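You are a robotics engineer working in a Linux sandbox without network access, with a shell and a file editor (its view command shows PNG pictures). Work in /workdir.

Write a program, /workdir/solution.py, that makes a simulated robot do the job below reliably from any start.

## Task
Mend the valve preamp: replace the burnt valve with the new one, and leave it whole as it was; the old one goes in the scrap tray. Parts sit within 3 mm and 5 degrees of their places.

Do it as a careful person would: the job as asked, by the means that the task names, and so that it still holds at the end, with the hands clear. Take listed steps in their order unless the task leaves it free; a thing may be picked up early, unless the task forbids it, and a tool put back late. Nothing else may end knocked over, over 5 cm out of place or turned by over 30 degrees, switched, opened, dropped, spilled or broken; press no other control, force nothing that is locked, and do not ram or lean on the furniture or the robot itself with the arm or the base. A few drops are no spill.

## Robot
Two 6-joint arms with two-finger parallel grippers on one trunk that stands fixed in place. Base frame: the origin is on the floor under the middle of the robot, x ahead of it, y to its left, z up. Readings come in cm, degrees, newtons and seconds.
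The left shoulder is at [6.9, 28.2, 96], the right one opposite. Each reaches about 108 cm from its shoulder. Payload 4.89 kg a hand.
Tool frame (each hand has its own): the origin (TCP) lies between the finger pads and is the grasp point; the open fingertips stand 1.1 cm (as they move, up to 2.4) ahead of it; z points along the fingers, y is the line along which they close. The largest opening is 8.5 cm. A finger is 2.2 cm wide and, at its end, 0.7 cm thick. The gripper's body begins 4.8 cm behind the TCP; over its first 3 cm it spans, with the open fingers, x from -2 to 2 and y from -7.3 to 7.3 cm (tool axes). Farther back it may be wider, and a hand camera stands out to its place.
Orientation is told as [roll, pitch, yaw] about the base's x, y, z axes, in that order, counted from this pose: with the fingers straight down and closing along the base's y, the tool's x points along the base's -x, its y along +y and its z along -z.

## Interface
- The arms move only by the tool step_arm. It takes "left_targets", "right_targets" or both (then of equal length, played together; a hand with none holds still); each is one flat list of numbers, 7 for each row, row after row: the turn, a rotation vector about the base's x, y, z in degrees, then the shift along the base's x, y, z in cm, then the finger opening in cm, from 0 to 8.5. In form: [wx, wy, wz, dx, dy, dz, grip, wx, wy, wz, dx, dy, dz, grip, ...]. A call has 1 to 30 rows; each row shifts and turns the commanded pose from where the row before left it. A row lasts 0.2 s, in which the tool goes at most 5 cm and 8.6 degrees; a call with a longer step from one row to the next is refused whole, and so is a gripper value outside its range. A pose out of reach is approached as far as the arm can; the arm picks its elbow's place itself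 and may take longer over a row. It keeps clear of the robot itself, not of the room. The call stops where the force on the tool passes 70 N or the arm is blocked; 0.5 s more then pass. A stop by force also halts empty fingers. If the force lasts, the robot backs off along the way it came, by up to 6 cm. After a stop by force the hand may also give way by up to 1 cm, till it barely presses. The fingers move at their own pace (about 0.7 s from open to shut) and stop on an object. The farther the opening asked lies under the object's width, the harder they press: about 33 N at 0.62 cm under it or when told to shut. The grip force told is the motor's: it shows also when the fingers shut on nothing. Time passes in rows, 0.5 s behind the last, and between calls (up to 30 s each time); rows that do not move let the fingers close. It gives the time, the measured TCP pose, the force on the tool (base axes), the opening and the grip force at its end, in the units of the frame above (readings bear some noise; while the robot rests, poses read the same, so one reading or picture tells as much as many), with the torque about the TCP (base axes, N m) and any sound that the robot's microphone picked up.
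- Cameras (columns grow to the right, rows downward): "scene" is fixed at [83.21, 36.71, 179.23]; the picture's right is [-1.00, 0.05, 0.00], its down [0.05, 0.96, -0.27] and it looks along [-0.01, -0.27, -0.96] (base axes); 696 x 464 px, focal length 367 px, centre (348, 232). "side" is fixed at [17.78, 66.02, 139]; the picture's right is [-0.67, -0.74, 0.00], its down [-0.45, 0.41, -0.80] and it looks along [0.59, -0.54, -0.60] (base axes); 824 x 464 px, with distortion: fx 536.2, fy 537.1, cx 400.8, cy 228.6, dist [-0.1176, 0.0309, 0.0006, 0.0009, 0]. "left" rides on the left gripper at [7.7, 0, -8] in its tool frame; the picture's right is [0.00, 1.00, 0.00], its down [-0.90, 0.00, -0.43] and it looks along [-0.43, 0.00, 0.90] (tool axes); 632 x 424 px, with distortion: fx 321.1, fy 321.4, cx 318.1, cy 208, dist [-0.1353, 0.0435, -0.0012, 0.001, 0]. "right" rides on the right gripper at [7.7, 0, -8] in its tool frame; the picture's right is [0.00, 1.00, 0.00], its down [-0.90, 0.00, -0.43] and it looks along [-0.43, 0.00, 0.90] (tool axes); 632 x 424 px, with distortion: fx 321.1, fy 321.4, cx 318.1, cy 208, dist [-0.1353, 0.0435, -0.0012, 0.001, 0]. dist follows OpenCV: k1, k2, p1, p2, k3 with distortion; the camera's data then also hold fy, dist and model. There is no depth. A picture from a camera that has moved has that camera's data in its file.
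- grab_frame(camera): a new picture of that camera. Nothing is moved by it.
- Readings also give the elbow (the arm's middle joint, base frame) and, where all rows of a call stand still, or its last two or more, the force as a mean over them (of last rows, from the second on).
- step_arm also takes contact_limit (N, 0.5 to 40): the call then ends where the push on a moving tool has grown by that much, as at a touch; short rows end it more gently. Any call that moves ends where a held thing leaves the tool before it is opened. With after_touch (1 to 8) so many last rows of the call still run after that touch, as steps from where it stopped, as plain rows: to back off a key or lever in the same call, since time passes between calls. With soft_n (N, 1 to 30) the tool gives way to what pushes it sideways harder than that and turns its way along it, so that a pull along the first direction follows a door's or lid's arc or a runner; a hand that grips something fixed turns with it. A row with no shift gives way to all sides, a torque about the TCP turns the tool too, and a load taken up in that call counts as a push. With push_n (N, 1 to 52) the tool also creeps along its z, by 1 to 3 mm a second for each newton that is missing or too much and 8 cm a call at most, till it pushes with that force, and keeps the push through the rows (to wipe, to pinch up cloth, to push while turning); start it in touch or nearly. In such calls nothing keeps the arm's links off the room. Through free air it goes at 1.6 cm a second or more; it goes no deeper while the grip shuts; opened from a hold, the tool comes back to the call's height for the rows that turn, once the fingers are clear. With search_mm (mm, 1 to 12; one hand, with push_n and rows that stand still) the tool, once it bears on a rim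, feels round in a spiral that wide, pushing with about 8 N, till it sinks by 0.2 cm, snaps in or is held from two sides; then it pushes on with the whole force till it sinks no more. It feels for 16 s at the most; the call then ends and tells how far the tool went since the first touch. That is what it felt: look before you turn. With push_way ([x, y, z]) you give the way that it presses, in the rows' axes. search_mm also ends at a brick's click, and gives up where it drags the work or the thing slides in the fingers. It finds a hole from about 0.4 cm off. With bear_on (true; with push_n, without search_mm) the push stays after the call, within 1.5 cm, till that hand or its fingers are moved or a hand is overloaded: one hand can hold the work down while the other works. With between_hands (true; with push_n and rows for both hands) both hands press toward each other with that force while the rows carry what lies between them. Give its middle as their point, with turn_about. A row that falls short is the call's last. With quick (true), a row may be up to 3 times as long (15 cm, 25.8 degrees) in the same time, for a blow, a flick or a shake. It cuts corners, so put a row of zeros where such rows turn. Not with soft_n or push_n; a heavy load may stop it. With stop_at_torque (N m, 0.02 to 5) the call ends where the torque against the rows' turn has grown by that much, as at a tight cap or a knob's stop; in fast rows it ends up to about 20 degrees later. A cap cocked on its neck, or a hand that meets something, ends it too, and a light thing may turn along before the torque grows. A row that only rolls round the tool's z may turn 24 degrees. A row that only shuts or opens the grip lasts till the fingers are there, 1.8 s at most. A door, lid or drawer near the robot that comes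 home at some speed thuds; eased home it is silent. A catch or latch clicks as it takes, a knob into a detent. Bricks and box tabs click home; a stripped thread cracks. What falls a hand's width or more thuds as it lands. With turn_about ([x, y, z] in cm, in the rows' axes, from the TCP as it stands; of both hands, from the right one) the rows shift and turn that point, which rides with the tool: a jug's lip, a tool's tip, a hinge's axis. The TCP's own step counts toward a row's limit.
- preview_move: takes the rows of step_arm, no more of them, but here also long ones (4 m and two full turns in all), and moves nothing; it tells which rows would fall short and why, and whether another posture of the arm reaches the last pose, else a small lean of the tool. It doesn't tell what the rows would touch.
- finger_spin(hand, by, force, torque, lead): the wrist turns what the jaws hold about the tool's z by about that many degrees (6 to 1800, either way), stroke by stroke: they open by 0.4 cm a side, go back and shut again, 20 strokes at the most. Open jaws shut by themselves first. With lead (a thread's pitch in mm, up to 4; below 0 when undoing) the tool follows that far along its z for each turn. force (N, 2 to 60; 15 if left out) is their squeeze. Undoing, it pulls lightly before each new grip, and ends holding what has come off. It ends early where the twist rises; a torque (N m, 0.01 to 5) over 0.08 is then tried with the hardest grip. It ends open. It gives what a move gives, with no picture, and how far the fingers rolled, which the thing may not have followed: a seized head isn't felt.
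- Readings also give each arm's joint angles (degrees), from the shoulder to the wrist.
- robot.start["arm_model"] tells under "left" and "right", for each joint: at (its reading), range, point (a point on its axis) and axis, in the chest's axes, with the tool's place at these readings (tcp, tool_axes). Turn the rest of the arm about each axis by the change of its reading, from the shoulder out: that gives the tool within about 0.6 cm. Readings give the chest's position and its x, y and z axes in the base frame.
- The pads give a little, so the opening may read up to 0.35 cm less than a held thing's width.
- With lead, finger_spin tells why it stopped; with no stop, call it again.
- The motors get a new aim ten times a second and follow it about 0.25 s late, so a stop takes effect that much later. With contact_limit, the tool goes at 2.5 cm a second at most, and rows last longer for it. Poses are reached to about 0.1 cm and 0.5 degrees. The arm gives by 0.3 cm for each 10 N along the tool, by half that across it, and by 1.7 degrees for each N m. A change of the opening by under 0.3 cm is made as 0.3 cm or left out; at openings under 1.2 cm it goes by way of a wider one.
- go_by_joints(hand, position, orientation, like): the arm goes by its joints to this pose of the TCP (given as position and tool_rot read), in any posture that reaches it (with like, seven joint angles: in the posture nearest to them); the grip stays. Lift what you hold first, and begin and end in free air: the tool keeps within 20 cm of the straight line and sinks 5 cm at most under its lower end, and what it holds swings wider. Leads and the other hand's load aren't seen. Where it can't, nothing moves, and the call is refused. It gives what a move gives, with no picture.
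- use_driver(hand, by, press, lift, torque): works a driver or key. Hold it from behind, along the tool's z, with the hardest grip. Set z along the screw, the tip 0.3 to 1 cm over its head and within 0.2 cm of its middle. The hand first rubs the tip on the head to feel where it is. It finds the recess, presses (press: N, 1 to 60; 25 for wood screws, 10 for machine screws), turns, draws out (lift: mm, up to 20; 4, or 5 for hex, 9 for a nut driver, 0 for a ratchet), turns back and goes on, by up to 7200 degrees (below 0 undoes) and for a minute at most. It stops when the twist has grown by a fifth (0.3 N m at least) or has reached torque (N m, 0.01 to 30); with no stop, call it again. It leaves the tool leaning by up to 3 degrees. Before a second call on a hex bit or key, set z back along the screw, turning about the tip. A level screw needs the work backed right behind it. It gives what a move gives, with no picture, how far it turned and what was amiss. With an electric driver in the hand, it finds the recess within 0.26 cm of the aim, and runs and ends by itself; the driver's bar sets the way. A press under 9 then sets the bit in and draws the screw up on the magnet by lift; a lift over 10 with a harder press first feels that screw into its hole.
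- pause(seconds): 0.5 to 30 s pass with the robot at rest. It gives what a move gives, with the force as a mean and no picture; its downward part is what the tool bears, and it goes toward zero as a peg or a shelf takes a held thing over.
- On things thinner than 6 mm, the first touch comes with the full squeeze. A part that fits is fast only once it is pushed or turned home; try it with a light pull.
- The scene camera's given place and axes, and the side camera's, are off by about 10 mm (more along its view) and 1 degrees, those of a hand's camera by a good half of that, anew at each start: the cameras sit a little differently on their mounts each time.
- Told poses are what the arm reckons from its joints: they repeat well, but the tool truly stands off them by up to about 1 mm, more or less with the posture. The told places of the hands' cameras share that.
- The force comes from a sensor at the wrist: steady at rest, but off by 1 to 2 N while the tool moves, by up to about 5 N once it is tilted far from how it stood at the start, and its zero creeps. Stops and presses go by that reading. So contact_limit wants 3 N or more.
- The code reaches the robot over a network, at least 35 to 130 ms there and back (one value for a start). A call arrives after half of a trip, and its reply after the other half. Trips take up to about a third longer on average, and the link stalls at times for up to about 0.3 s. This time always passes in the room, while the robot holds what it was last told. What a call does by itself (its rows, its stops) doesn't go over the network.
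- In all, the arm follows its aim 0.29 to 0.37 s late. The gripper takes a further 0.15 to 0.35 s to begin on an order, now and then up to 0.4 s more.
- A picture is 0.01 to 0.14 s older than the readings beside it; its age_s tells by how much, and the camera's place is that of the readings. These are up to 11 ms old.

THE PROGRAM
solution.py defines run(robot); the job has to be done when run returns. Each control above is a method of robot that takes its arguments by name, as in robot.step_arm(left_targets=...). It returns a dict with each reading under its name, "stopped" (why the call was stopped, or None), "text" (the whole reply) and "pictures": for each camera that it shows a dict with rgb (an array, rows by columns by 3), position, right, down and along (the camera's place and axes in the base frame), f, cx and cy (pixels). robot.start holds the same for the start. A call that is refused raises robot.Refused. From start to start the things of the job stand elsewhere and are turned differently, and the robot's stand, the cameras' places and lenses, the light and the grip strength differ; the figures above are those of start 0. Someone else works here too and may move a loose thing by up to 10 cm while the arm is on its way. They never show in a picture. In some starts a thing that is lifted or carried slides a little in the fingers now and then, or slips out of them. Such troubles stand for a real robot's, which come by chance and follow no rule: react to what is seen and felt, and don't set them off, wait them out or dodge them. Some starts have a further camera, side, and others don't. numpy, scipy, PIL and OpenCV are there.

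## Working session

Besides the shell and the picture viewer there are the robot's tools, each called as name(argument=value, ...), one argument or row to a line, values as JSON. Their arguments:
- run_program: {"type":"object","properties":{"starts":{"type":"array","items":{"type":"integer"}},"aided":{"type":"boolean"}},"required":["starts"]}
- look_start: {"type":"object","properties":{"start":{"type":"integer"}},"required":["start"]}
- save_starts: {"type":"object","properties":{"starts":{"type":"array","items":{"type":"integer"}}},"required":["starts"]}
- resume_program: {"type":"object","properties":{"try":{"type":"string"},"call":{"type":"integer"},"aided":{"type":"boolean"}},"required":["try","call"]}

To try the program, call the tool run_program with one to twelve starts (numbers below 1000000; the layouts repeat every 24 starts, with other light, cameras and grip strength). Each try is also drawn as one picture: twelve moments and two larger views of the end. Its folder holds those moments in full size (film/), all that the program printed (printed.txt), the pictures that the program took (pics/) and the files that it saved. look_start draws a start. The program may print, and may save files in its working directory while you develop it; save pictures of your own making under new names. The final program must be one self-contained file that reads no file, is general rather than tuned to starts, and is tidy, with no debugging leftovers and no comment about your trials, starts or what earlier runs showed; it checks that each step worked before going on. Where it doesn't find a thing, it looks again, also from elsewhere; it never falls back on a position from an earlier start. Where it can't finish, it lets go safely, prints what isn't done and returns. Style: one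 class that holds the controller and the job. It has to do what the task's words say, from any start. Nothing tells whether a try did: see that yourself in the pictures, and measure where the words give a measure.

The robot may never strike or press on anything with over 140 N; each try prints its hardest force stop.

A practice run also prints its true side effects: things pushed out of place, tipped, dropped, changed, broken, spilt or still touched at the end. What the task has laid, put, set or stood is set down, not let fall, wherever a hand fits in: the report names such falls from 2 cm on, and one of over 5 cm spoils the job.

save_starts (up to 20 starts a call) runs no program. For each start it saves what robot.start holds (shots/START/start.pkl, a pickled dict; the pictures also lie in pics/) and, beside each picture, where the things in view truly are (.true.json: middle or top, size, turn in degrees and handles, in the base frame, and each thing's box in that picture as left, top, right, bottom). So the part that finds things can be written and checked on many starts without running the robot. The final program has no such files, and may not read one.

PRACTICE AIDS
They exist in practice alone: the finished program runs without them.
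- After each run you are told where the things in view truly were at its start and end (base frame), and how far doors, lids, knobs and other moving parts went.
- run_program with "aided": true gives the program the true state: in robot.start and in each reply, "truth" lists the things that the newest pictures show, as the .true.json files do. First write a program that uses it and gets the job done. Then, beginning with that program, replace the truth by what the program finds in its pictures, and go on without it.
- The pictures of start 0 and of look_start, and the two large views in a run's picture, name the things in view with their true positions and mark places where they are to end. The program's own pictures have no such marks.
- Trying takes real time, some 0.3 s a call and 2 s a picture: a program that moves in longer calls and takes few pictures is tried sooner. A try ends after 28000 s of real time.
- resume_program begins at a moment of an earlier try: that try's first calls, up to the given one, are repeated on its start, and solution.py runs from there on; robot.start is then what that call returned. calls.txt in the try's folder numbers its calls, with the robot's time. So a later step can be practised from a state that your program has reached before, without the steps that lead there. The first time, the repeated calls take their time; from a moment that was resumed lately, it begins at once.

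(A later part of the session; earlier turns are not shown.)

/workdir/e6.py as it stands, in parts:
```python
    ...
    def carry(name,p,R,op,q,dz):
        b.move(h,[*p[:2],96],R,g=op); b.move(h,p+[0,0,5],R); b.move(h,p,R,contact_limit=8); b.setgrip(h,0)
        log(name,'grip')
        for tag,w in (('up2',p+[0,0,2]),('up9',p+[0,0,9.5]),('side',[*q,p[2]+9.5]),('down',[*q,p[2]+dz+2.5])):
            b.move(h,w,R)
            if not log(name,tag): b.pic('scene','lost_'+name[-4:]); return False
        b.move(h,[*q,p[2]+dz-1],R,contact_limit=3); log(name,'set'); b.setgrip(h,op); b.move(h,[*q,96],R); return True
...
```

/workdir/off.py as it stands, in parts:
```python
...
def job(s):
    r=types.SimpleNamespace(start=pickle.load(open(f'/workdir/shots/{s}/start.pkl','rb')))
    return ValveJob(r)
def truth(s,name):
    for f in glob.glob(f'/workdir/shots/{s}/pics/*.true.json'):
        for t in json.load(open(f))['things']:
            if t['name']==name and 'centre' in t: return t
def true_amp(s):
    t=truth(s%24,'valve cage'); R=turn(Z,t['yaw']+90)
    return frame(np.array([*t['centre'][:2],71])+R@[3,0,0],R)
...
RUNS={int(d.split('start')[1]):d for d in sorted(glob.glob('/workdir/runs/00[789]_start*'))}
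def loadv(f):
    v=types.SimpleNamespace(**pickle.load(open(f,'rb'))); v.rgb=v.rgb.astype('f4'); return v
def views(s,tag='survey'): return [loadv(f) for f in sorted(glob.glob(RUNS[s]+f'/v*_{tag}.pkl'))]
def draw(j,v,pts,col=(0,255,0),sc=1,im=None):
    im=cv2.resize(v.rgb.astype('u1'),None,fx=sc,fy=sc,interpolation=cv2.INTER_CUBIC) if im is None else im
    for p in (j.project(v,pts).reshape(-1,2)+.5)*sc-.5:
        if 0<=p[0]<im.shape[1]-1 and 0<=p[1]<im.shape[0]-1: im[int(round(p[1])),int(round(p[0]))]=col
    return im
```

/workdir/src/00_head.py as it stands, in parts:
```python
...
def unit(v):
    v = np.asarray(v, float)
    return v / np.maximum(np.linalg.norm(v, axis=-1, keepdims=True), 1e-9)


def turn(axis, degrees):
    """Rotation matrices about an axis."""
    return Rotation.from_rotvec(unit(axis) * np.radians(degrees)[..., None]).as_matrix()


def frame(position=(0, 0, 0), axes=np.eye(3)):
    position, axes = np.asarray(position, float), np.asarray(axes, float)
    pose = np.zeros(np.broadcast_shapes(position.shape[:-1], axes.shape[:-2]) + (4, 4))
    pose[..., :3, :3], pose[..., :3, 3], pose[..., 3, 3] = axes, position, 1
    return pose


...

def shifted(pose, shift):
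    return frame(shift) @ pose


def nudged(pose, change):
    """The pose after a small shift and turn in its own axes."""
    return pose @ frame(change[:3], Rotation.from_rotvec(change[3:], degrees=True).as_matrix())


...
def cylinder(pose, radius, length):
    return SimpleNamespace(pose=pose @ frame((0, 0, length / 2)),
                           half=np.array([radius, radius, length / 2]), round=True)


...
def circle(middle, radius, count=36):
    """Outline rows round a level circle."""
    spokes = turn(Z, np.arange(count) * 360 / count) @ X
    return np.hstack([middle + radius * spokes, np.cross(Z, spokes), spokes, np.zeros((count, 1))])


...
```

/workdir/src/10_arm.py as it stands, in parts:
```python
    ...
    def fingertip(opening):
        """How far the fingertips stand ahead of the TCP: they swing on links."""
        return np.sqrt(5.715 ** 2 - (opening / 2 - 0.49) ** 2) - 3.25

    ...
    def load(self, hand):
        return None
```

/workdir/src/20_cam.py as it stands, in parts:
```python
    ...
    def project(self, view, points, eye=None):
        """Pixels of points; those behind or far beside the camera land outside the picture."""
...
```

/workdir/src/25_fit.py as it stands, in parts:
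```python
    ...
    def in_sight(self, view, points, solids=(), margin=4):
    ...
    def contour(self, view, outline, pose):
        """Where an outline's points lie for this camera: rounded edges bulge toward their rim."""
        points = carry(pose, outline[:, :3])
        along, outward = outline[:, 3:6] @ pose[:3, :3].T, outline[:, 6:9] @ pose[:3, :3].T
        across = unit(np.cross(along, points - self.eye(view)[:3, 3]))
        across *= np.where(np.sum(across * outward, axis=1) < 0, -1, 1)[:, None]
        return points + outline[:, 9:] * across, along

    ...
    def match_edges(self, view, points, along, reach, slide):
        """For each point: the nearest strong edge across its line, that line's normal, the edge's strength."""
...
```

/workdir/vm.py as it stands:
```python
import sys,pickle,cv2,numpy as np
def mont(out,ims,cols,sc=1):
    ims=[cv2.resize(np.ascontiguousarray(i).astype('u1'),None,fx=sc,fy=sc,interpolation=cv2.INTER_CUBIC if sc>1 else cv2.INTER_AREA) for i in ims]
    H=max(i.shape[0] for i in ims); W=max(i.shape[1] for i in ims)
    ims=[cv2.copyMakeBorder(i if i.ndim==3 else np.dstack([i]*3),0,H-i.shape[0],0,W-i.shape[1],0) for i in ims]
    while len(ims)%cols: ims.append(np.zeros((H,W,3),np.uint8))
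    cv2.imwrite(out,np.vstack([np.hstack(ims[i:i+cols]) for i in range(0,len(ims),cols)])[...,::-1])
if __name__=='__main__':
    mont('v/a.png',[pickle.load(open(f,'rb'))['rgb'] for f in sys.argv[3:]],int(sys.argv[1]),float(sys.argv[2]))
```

View /workdir/v/a.png

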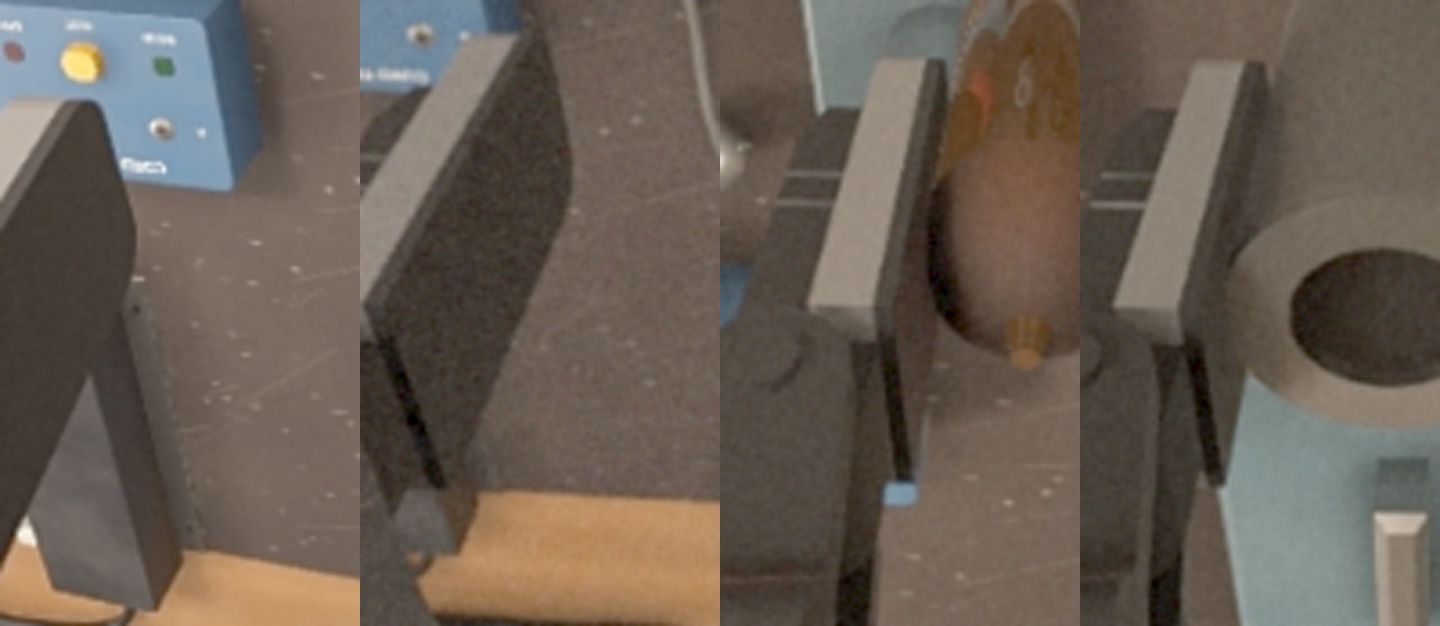

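```bash
cd /workdir && python3 - <<'E'
s=open('src/10_arm.py').read()
s=s.replace("return np.sqrt(5.715 ** 2 - (opening / 2 - 0.49) ** 2) - 3.25","return np.sqrt(5.749 ** 2 - (opening / 2 - 0.57) ** 2) - 3.33")
open('src/10_arm.py','w').write(s)
E
cat > t/geo.py <<'E'
from off import *
P0=dict(dx=14.,dy=22.,dz=4.8,dr=.15,fz=0.,cx=5.2,cy=17.4,cz=12.6,ro=1.45,ri=.85,rz=11.4,bx=4.7,by=-2.,bw=3.2,bl=4.,bz=8.2,kx=4.6,ky=-7.85,kr=1.25,kz=9.2,tx=4.5,ty=5.5,tw=3.6,tl=6.,tz=9.8,
        fa=.13,fb=.72,f0=-.05,f1=-3.7)
def E(a,b,n,out=Z,r=0): 
    a,b=np.array(a,float),np.array(b,float)
    return np.array([[*(a+(i+.5)/n*(b-a)),*unit(b-a),*out,r] for i in range(n)])
def rect(m,sx,sy,n,r=0,up=1):
    half=np.array([sx/2-r,sy/2-r,0]); c=[np.array(m)+half*(x,y,0)-up*r*Z for x,y in((1,1),(-1,1),(-1,-1),(1,-1))]
    return np.vstack([E(a+.08*(b-a),b-.08*(b-a),n,unit(np.cross(b-a,Z))+up*Z,r) for a,b in zip(c,c[1:]+c[:1])])
def model(p):
    g=types.SimpleNamespace(**p)
    return np.vstack([rect((0,0,g.dz),g.dx,g.dy,40,g.dr),rect((0,0,g.fz),g.dx,g.dy,30,g.dr,-1),rect((-3,0,g.cz),g.cx,g.cy,20)]+[circle(np.array([-3,y,g.rz]),r,24) for y in(-4.8,0,4.8) for r in (g.ro,g.ri)]
      +[rect((g.bx,g.by,g.bz),g.bw,g.bl,8),circle(np.array([g.kx,g.ky,g.kz]),g.kr,24),rect((g.tx,g.ty,g.tz),g.tw,g.tl,10)])
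def fing(p,j,v):
    g=types.SimpleNamespace(**p); tip=j.fingertip(v.opening); pad=v.opening/2; o=[]
    for s in(-1,1):
        a,b=s*(pad+g.fa),s*(pad+g.fb)
        o+=[E((1.1,y,tip-.4),(1.1,y,tip-3.4),8) for y in(a,b)]+[E((1.1,s*(pad+.25),tip+z),(1.1,s*(pad+.6),tip+z),4) for z in(g.f0,g.f1)]
    return np.vstack(o)
def solids(T): return [box(T,DECK-[.3,.3,.15]),box(T@frame(SOCKETS[1]),CAGE-[0,0,1.3]),box(T@frame((4.5,5.5,4.8)),(3.4,5.8,4.8)),box(T@frame((4.7,-2,4.8)),(3,3.8,3.2)),cylinder(T@frame((4.6,-7.85,4.8)),1.1,4.2)]
C=pickle.load(open('t/cal.pkl','rb'))
S=[s for s in sorted(RUNS) if s not in(30,21)][::2]+[21]
J={s:job(s) for s in S}; V={s:views(s) for s in S}
for s in S: J[s].mount=C[s][1]
p=dict(P0); keys=list(p)
for it,(reach,slide) in enumerate(((3,14),(3,0),(2,0),(2,0),(1.5,0),(1.5,0))):
    A=np.zeros((len(keys),)*2); b=np.zeros(len(keys)); store=[]; rs=[]
    O=model(p); dO=[model({**p,k:p[k]+.01}) for k in keys]
    for s in S:
        j=J[s]; T=true_amp(s)
        for h in HANDS:
            rows=[];res=[]
            for v in V[s]:
                if v.camera!=h: continue
                for o,do,pose,fg in((O,dO,T,0),(fing(p,j,v),[fing({**p,k:p[k]+.01},j,v) if k in('fa','fb','f0','f1') else None for k in keys],v.tool,1)):
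                    pts,al=j.contour(v,o,pose); seen=np.ones(len(pts),bool) if fg else j.in_sight(v,pts,solids(T))
                    f,n,w=j.match_edges(v,pts[seen],al[seen],reach,slide if fg else slide//4)
                    R=lambda P,eye=None:np.sum((j.project(v,P[seen],eye)-f)*n,1)
                    r=R(pts); w=w/np.sqrt(1+(r/(1.0 if it else 8))**2)
                    Jg=[(R(j.contour(v,d,pose)[0])-r)/.01 if d is not None else 0*r for d in do]
                    Jm=[(R(pts,nudged(v.told,j.mount[h]+.01*e))-r)/.01 for e in np.eye(6)]
                    rows.append(np.array(Jg+Jm).T*w[:,None]); res.append(r*w)
                    if fg: rs.append(r[w>.3])
            M=np.vstack(rows); r=np.concatenate(res); G,Mm=M[:,:-6],M[:,-6:]
            H=np.linalg.inv(Mm.T@Mm+.1*np.eye(6)); A+=G.T@G-G.T@Mm@H@Mm.T@G; b+=G.T@r-G.T@Mm@H@Mm.T@r
            store.append((j,h,H@Mm.T@r,H@Mm.T@G))
    d=-np.linalg.solve(A+np.eye(len(keys))*50,b)
    for k,x in zip(keys,d): p[k]+=x
    for j,h,a,Bm in store: j.mount[h]=j.mount[h]-a-Bm@d
    print(it,'finger rms',np.median(np.abs(np.concatenate(rs))).round(2))
print({k:round(float(v),2) for k,v in p.items()})
m=np.array([J[s].mount[h] for s in S for h in HANDS]); print(m.mean(0),m.std(0))
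E
time ./py t/geo.py
```

```text
0 finger rms 2.85
1 finger rms 1.18
2 finger rms 0.93
3 finger rms 0.92
4 finger rms 0.73
5 finger rms 0.72
{'dx': 13.98, 'dy': 21.91, 'dz': 4.55, 'dr': -0.17, 'fz': 0.77, 'cx': 5.21, 'cy': 17.16, 'cz': 12.47, 'ro': 1.47, 'ri': 0.81, 'rz': 11.42, 'bx': 4.65, 'by': -2.05, 'bw': 3.15, 'bl': 3.85, 'bz': 8.3, 'kx': 4.56, 'ky': -7.82, 'kr': 1.28, 'kz': 9.34, 'tx': 4.46, 'ty': 5.44, 'tw': 3.45, 'tl': 5.94, 'tz': 9.6, 'fa': 0.1, 'fb': 0.64, 'f0': -0.22, 'f1': -3.68}
[0.   0.01 0.03 0.12 0.09 0.19] [0.35 0.3  0.64 0.4  0.46 0.52]
real	0m10.130s
user	0m18.131s
sys	0m0.559s
```

```bash
cd /workdir && cat >> t/geo.py <<'E'
ims=[]
for s,i in((S[0],0),(S[2],7),(S[4],3),(S[5],5)):
    j=J[s]; v=V[s][i]; T=true_amp(s); O=model(p); pts,_=j.contour(v,O,T); pts=pts[j.in_sight(v,pts,solids(T))]
    v.rgb=255*(v.rgb/255)**.7
    im=draw(j,v,pts,sc=3); c=(j.project(v,carry(T,(0,0,7)))*3).astype(int)
    ims.append(np.pad(im,((400,400),(400,400),(0,0)))[c[1]+400-300:c[1]+700,c[0]+400-380:c[0]+780])
mont('v/a.png',ims,2)
E
./py t/geo.py >/dev/null
```

```text
(no output)
```

View /workdir/v/a.png

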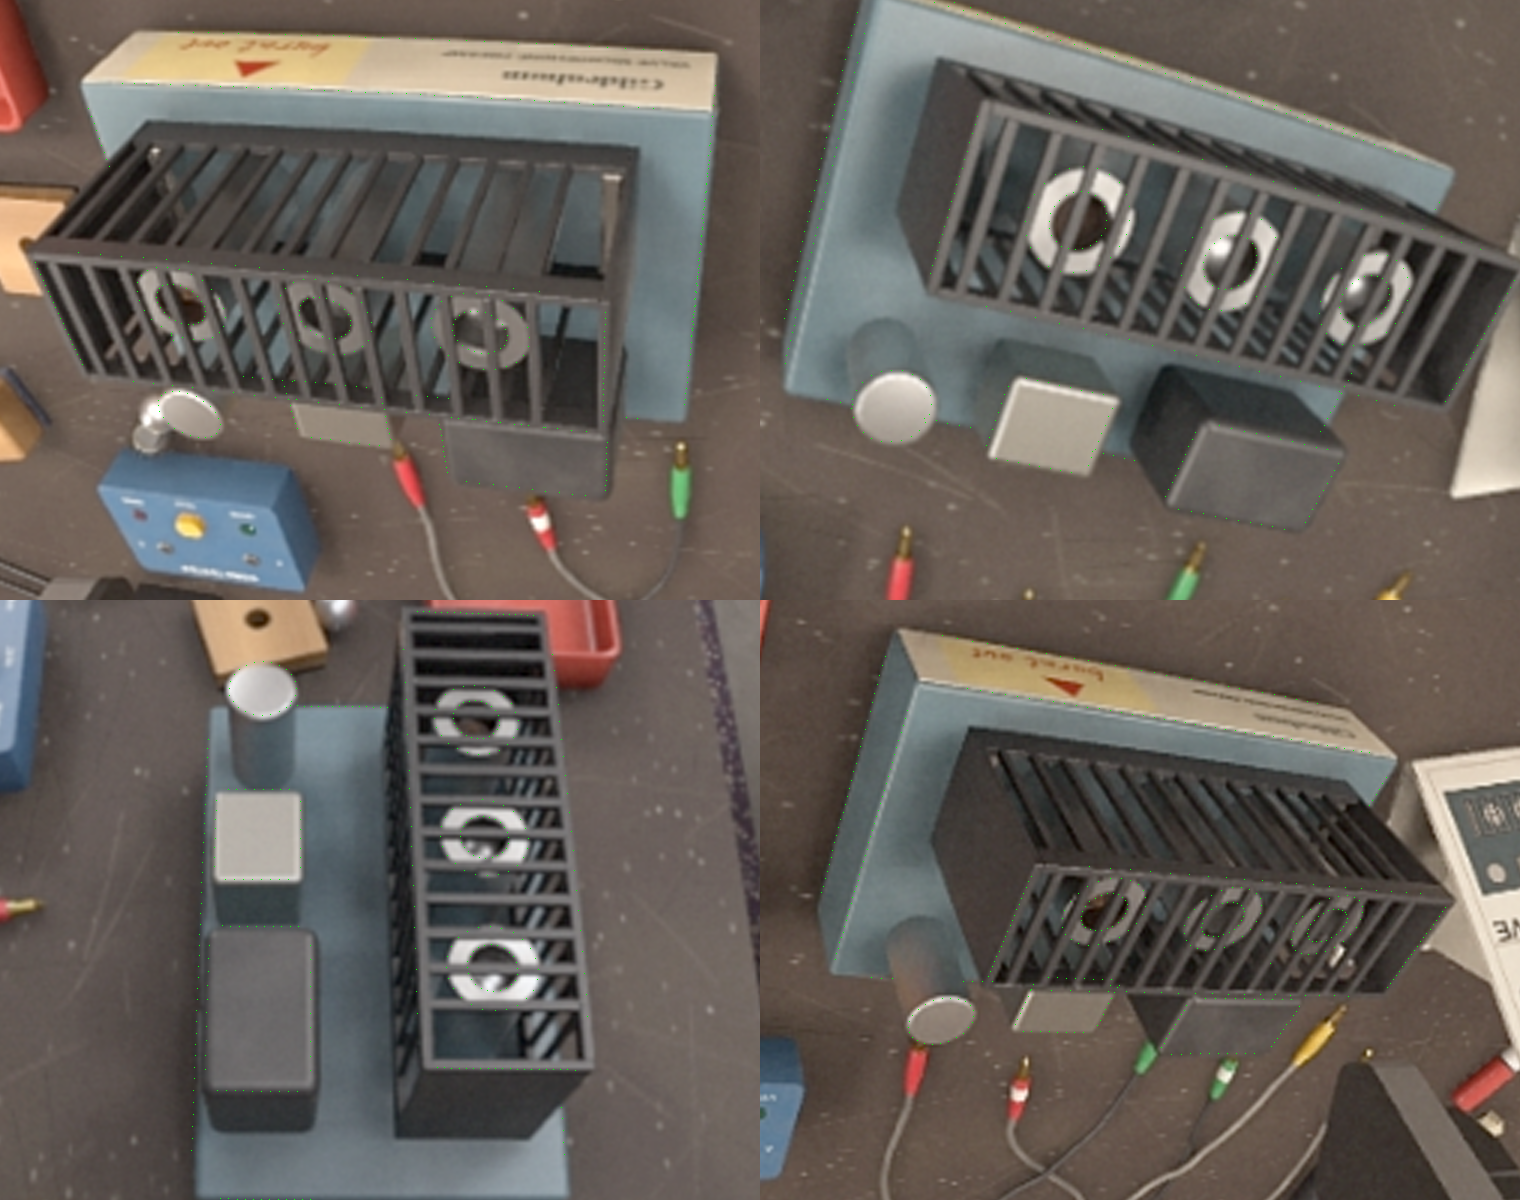

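```bash
cd /workdir && cat > t/t7.py <<'E'
from off import *
for s in (0,18,23):
    M=np.array([np.linalg.inv(v.tool)@v.told for v in views(s)])
    r=Rotation.from_matrix(M[:,:3,:3]).as_euler('xyz',degrees=True)
    print(M[:,:3,3].mean(0).round(3).tolist(),M[:,:3,3].std(0).round(3).tolist(),r.mean(0),r.std(0),[v.opening for v in views(s)])
E
./py t/t7.py; ./py -c "
import pickle
d=pickle.load(open('shots/0/start.pkl','rb')); print({k:v for k,v in d['pictures']['left'].items() if k!='rgb'})"; cat runs/013_start7/pics/010_left.json | head -c 900
```

```text
[7.707, 0.026, -8.063] [0.05, 0.064, 0.044] [-25.5   -0.01  89.97] [0.07 0.08 0.02] [8.53, 8.53, 8.53, 8.53, 8.53, 8.53, 8.53, 8.53, 8.53, 8.53]
[7.707, 0.001, -8.065] [0.049, 0.044, 0.038] [-25.51  -0.01  89.94] [0.06 0.04 0.05] [8.52, 8.52, 8.52, 8.52, 8.52, 8.52, 8.52, 8.52, 8.52, 8.52]
[7.713, -0.012, -8.068] [0.046, 0.078, 0.029] [-25.5   -0.02  90.  ] [0.05 0.05 0.05] [8.51, 8.51, 8.51, 8.51, 8.51, 8.51, 8.51, 8.51, 8.51, 8.51]
{'position': array([ 60.12,  32.73, 115.62]), 'right': array([0.0036, 1.    , 0.0023]), 'down': array([ 0.9023, -0.0042,  0.431 ]), 'along': array([ 4.310e-01,  5.000e-04, -9.023e-01]), 'f': 321.1, 'cx': 318.1, 'cy': 208.0, 'fy': 321.4, 'dist': array([-0.1353,  0.0435, -0.0012,  0.001 ,  0.    ]), 'model': 'radial', 'age_s': 0.035}
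{"position": [76.87, 16.71, 99.68], "right": [1.0, 0.0034, 0.0004], "down": [0.0029, -0.9045, 0.4266], "along": [0.0019, -0.4266, -0.9045], "f": 321.1, "cx": 318.1, "cy": 208.0, "fy": 321.4, "dist": [-0.1353, 0.0435, -0.0012, 0.001, 0], "model": "radial", "age_s": 0.045}
```

```bash
cd /workdir && python3 - <<'E'
s=open('src/00_head.py').read()
s=s.replace('''def shifted(pose, shift):''','''CAMERA = frame((7.71, 0, -8.07), turn(Y, -25.5) @ turn(Z, 90))    # a hand's camera in its tool frame


def shifted(pose, shift):''')
open('src/00_head.py','w').write(s)
s=open('off.py').read()
s=s.replace("v.rgb=v.rgb.astype('f4'); return v","v.rgb=v.rgb.astype('f4')\n    if v.tool is not None: v.tool=v.told@np.linalg.inv(CAMERA)\n    return v")
open('off.py','w').write(s)
s=open('t/geo.py').read()
s=s[:s.index('ims=[]')]
s=s.replace("dr=.15,fz=0.","dr=.1,fz=.4").replace(",rect((-3,0,g.cz),g.cx,g.cy,20)]","]").replace(",rect((g.tx,g.ty,g.tz),g.tw,g.tl,10)","").replace("g.dx,g.dy,40,g.dr)","g.dx,g.dy,40,.1)").replace("rect((0,0,g.fz),g.dx,g.dy,30,g.dr,-1)","E((-7,-10,g.fz),(-7,10,g.fz),30)").replace("f0=-.05","f0=-.2").replace("fa=.13,fb=.72","fa=.1,fb=.65")
s=s.replace("(1.5,0),(1.5,0))","(1.5,0),(1.5,0),(1.5,0),(1.5,0))")
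open('t/geo.py','w').write(s)
E
./py t/geo.py
```

```text
0 finger rms 3.59
1 finger rms 0.84
2 finger rms 0.29
3 finger rms 0.23
4 finger rms 0.21
5 finger rms 0.2
6 finger rms 0.19
7 finger rms 0.2
{'dx': 13.91, 'dy': 21.86, 'dz': 4.78, 'dr': 0.1, 'fz': 0.67, 'cx': 5.2, 'cy': 17.4, 'cz': 12.6, 'ro': 1.47, 'ri': 0.81, 'rz': 11.41, 'bx': 4.65, 'by': -2.04, 'bw': 3.15, 'bl': 3.84, 'bz': 8.29, 'kx': 4.56, 'ky': -7.81, 'kr': 1.28, 'kz': 9.32, 'tx': 4.5, 'ty': 5.5, 'tw': 3.6, 'tl': 6.0, 'tz': 9.8, 'fa': 0.1, 'fb': 0.62, 'f0': -0.27, 'f1': -3.69}
[0.02 0.02 0.06 0.15 0.07 0.18] [0.4  0.29 0.64 0.47 0.45 0.5 ]
```

```bash
cd /workdir
cat > t/t8.py <<'E'
from off import *
C=pickle.load(open('t/cal.pkl','rb'))
ims=[]
for s,ang,i in ((19,90,0),(17,-93,0),(19,90,1),(29,-4,1)):
    j=job(s); T,j.mount=C[s]
    v=views(s,'valve')[i]
    c=np.array(truth(s%24,'new valve')['centre']); c[2]=72.05
    u=turn(Z,ang)@X; w=np.cross(Z,u)
    a,b=np.meshgrid(np.arange(-3.6,3.6,.01),np.arange(-1.5,1.5,.01))
    im=cv2.remap(v.rgb,j.project(v,c+a[...,None]*u+b[...,None]*w).astype('f4'),None,cv2.INTER_CUBIC).clip(0,255)
    im=(255*(im/255)**.7).astype('u1').copy()
    for k in range(-6,7): cv2.line(im,(360+k*50,0),(360+k*50,20 if k%2==0 else 10),(0,255,0),1); cv2.line(im,(360+k*50,299),(360+k*50,280 if k%2==0 else 290),(0,255,0),1)
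    for k in range(-2,3): cv2.line(im,(0,150+k*50),(15,150+k*50),(0,255,0),1); cv2.line(im,(705,150+k*50),(719,150+k*50),(0,255,0),1)
    e=unit(j.eye(v)[:3,3]-c); print(e@u,e@w,e[2])
    ims.append(im)
mont('v/a.png',ims,2)
E
./py t/t8.py
```

```text
0.03225245695430052 0.006090026755997978 0.9994612001446189
0.012855587204517457 0.03330264081810937 0.9993626308763837
-0.4290002986075479 -0.1307200722579182 0.893795841623533
-0.30616730825679206 -0.3554509320281662 0.8831286510328484
```

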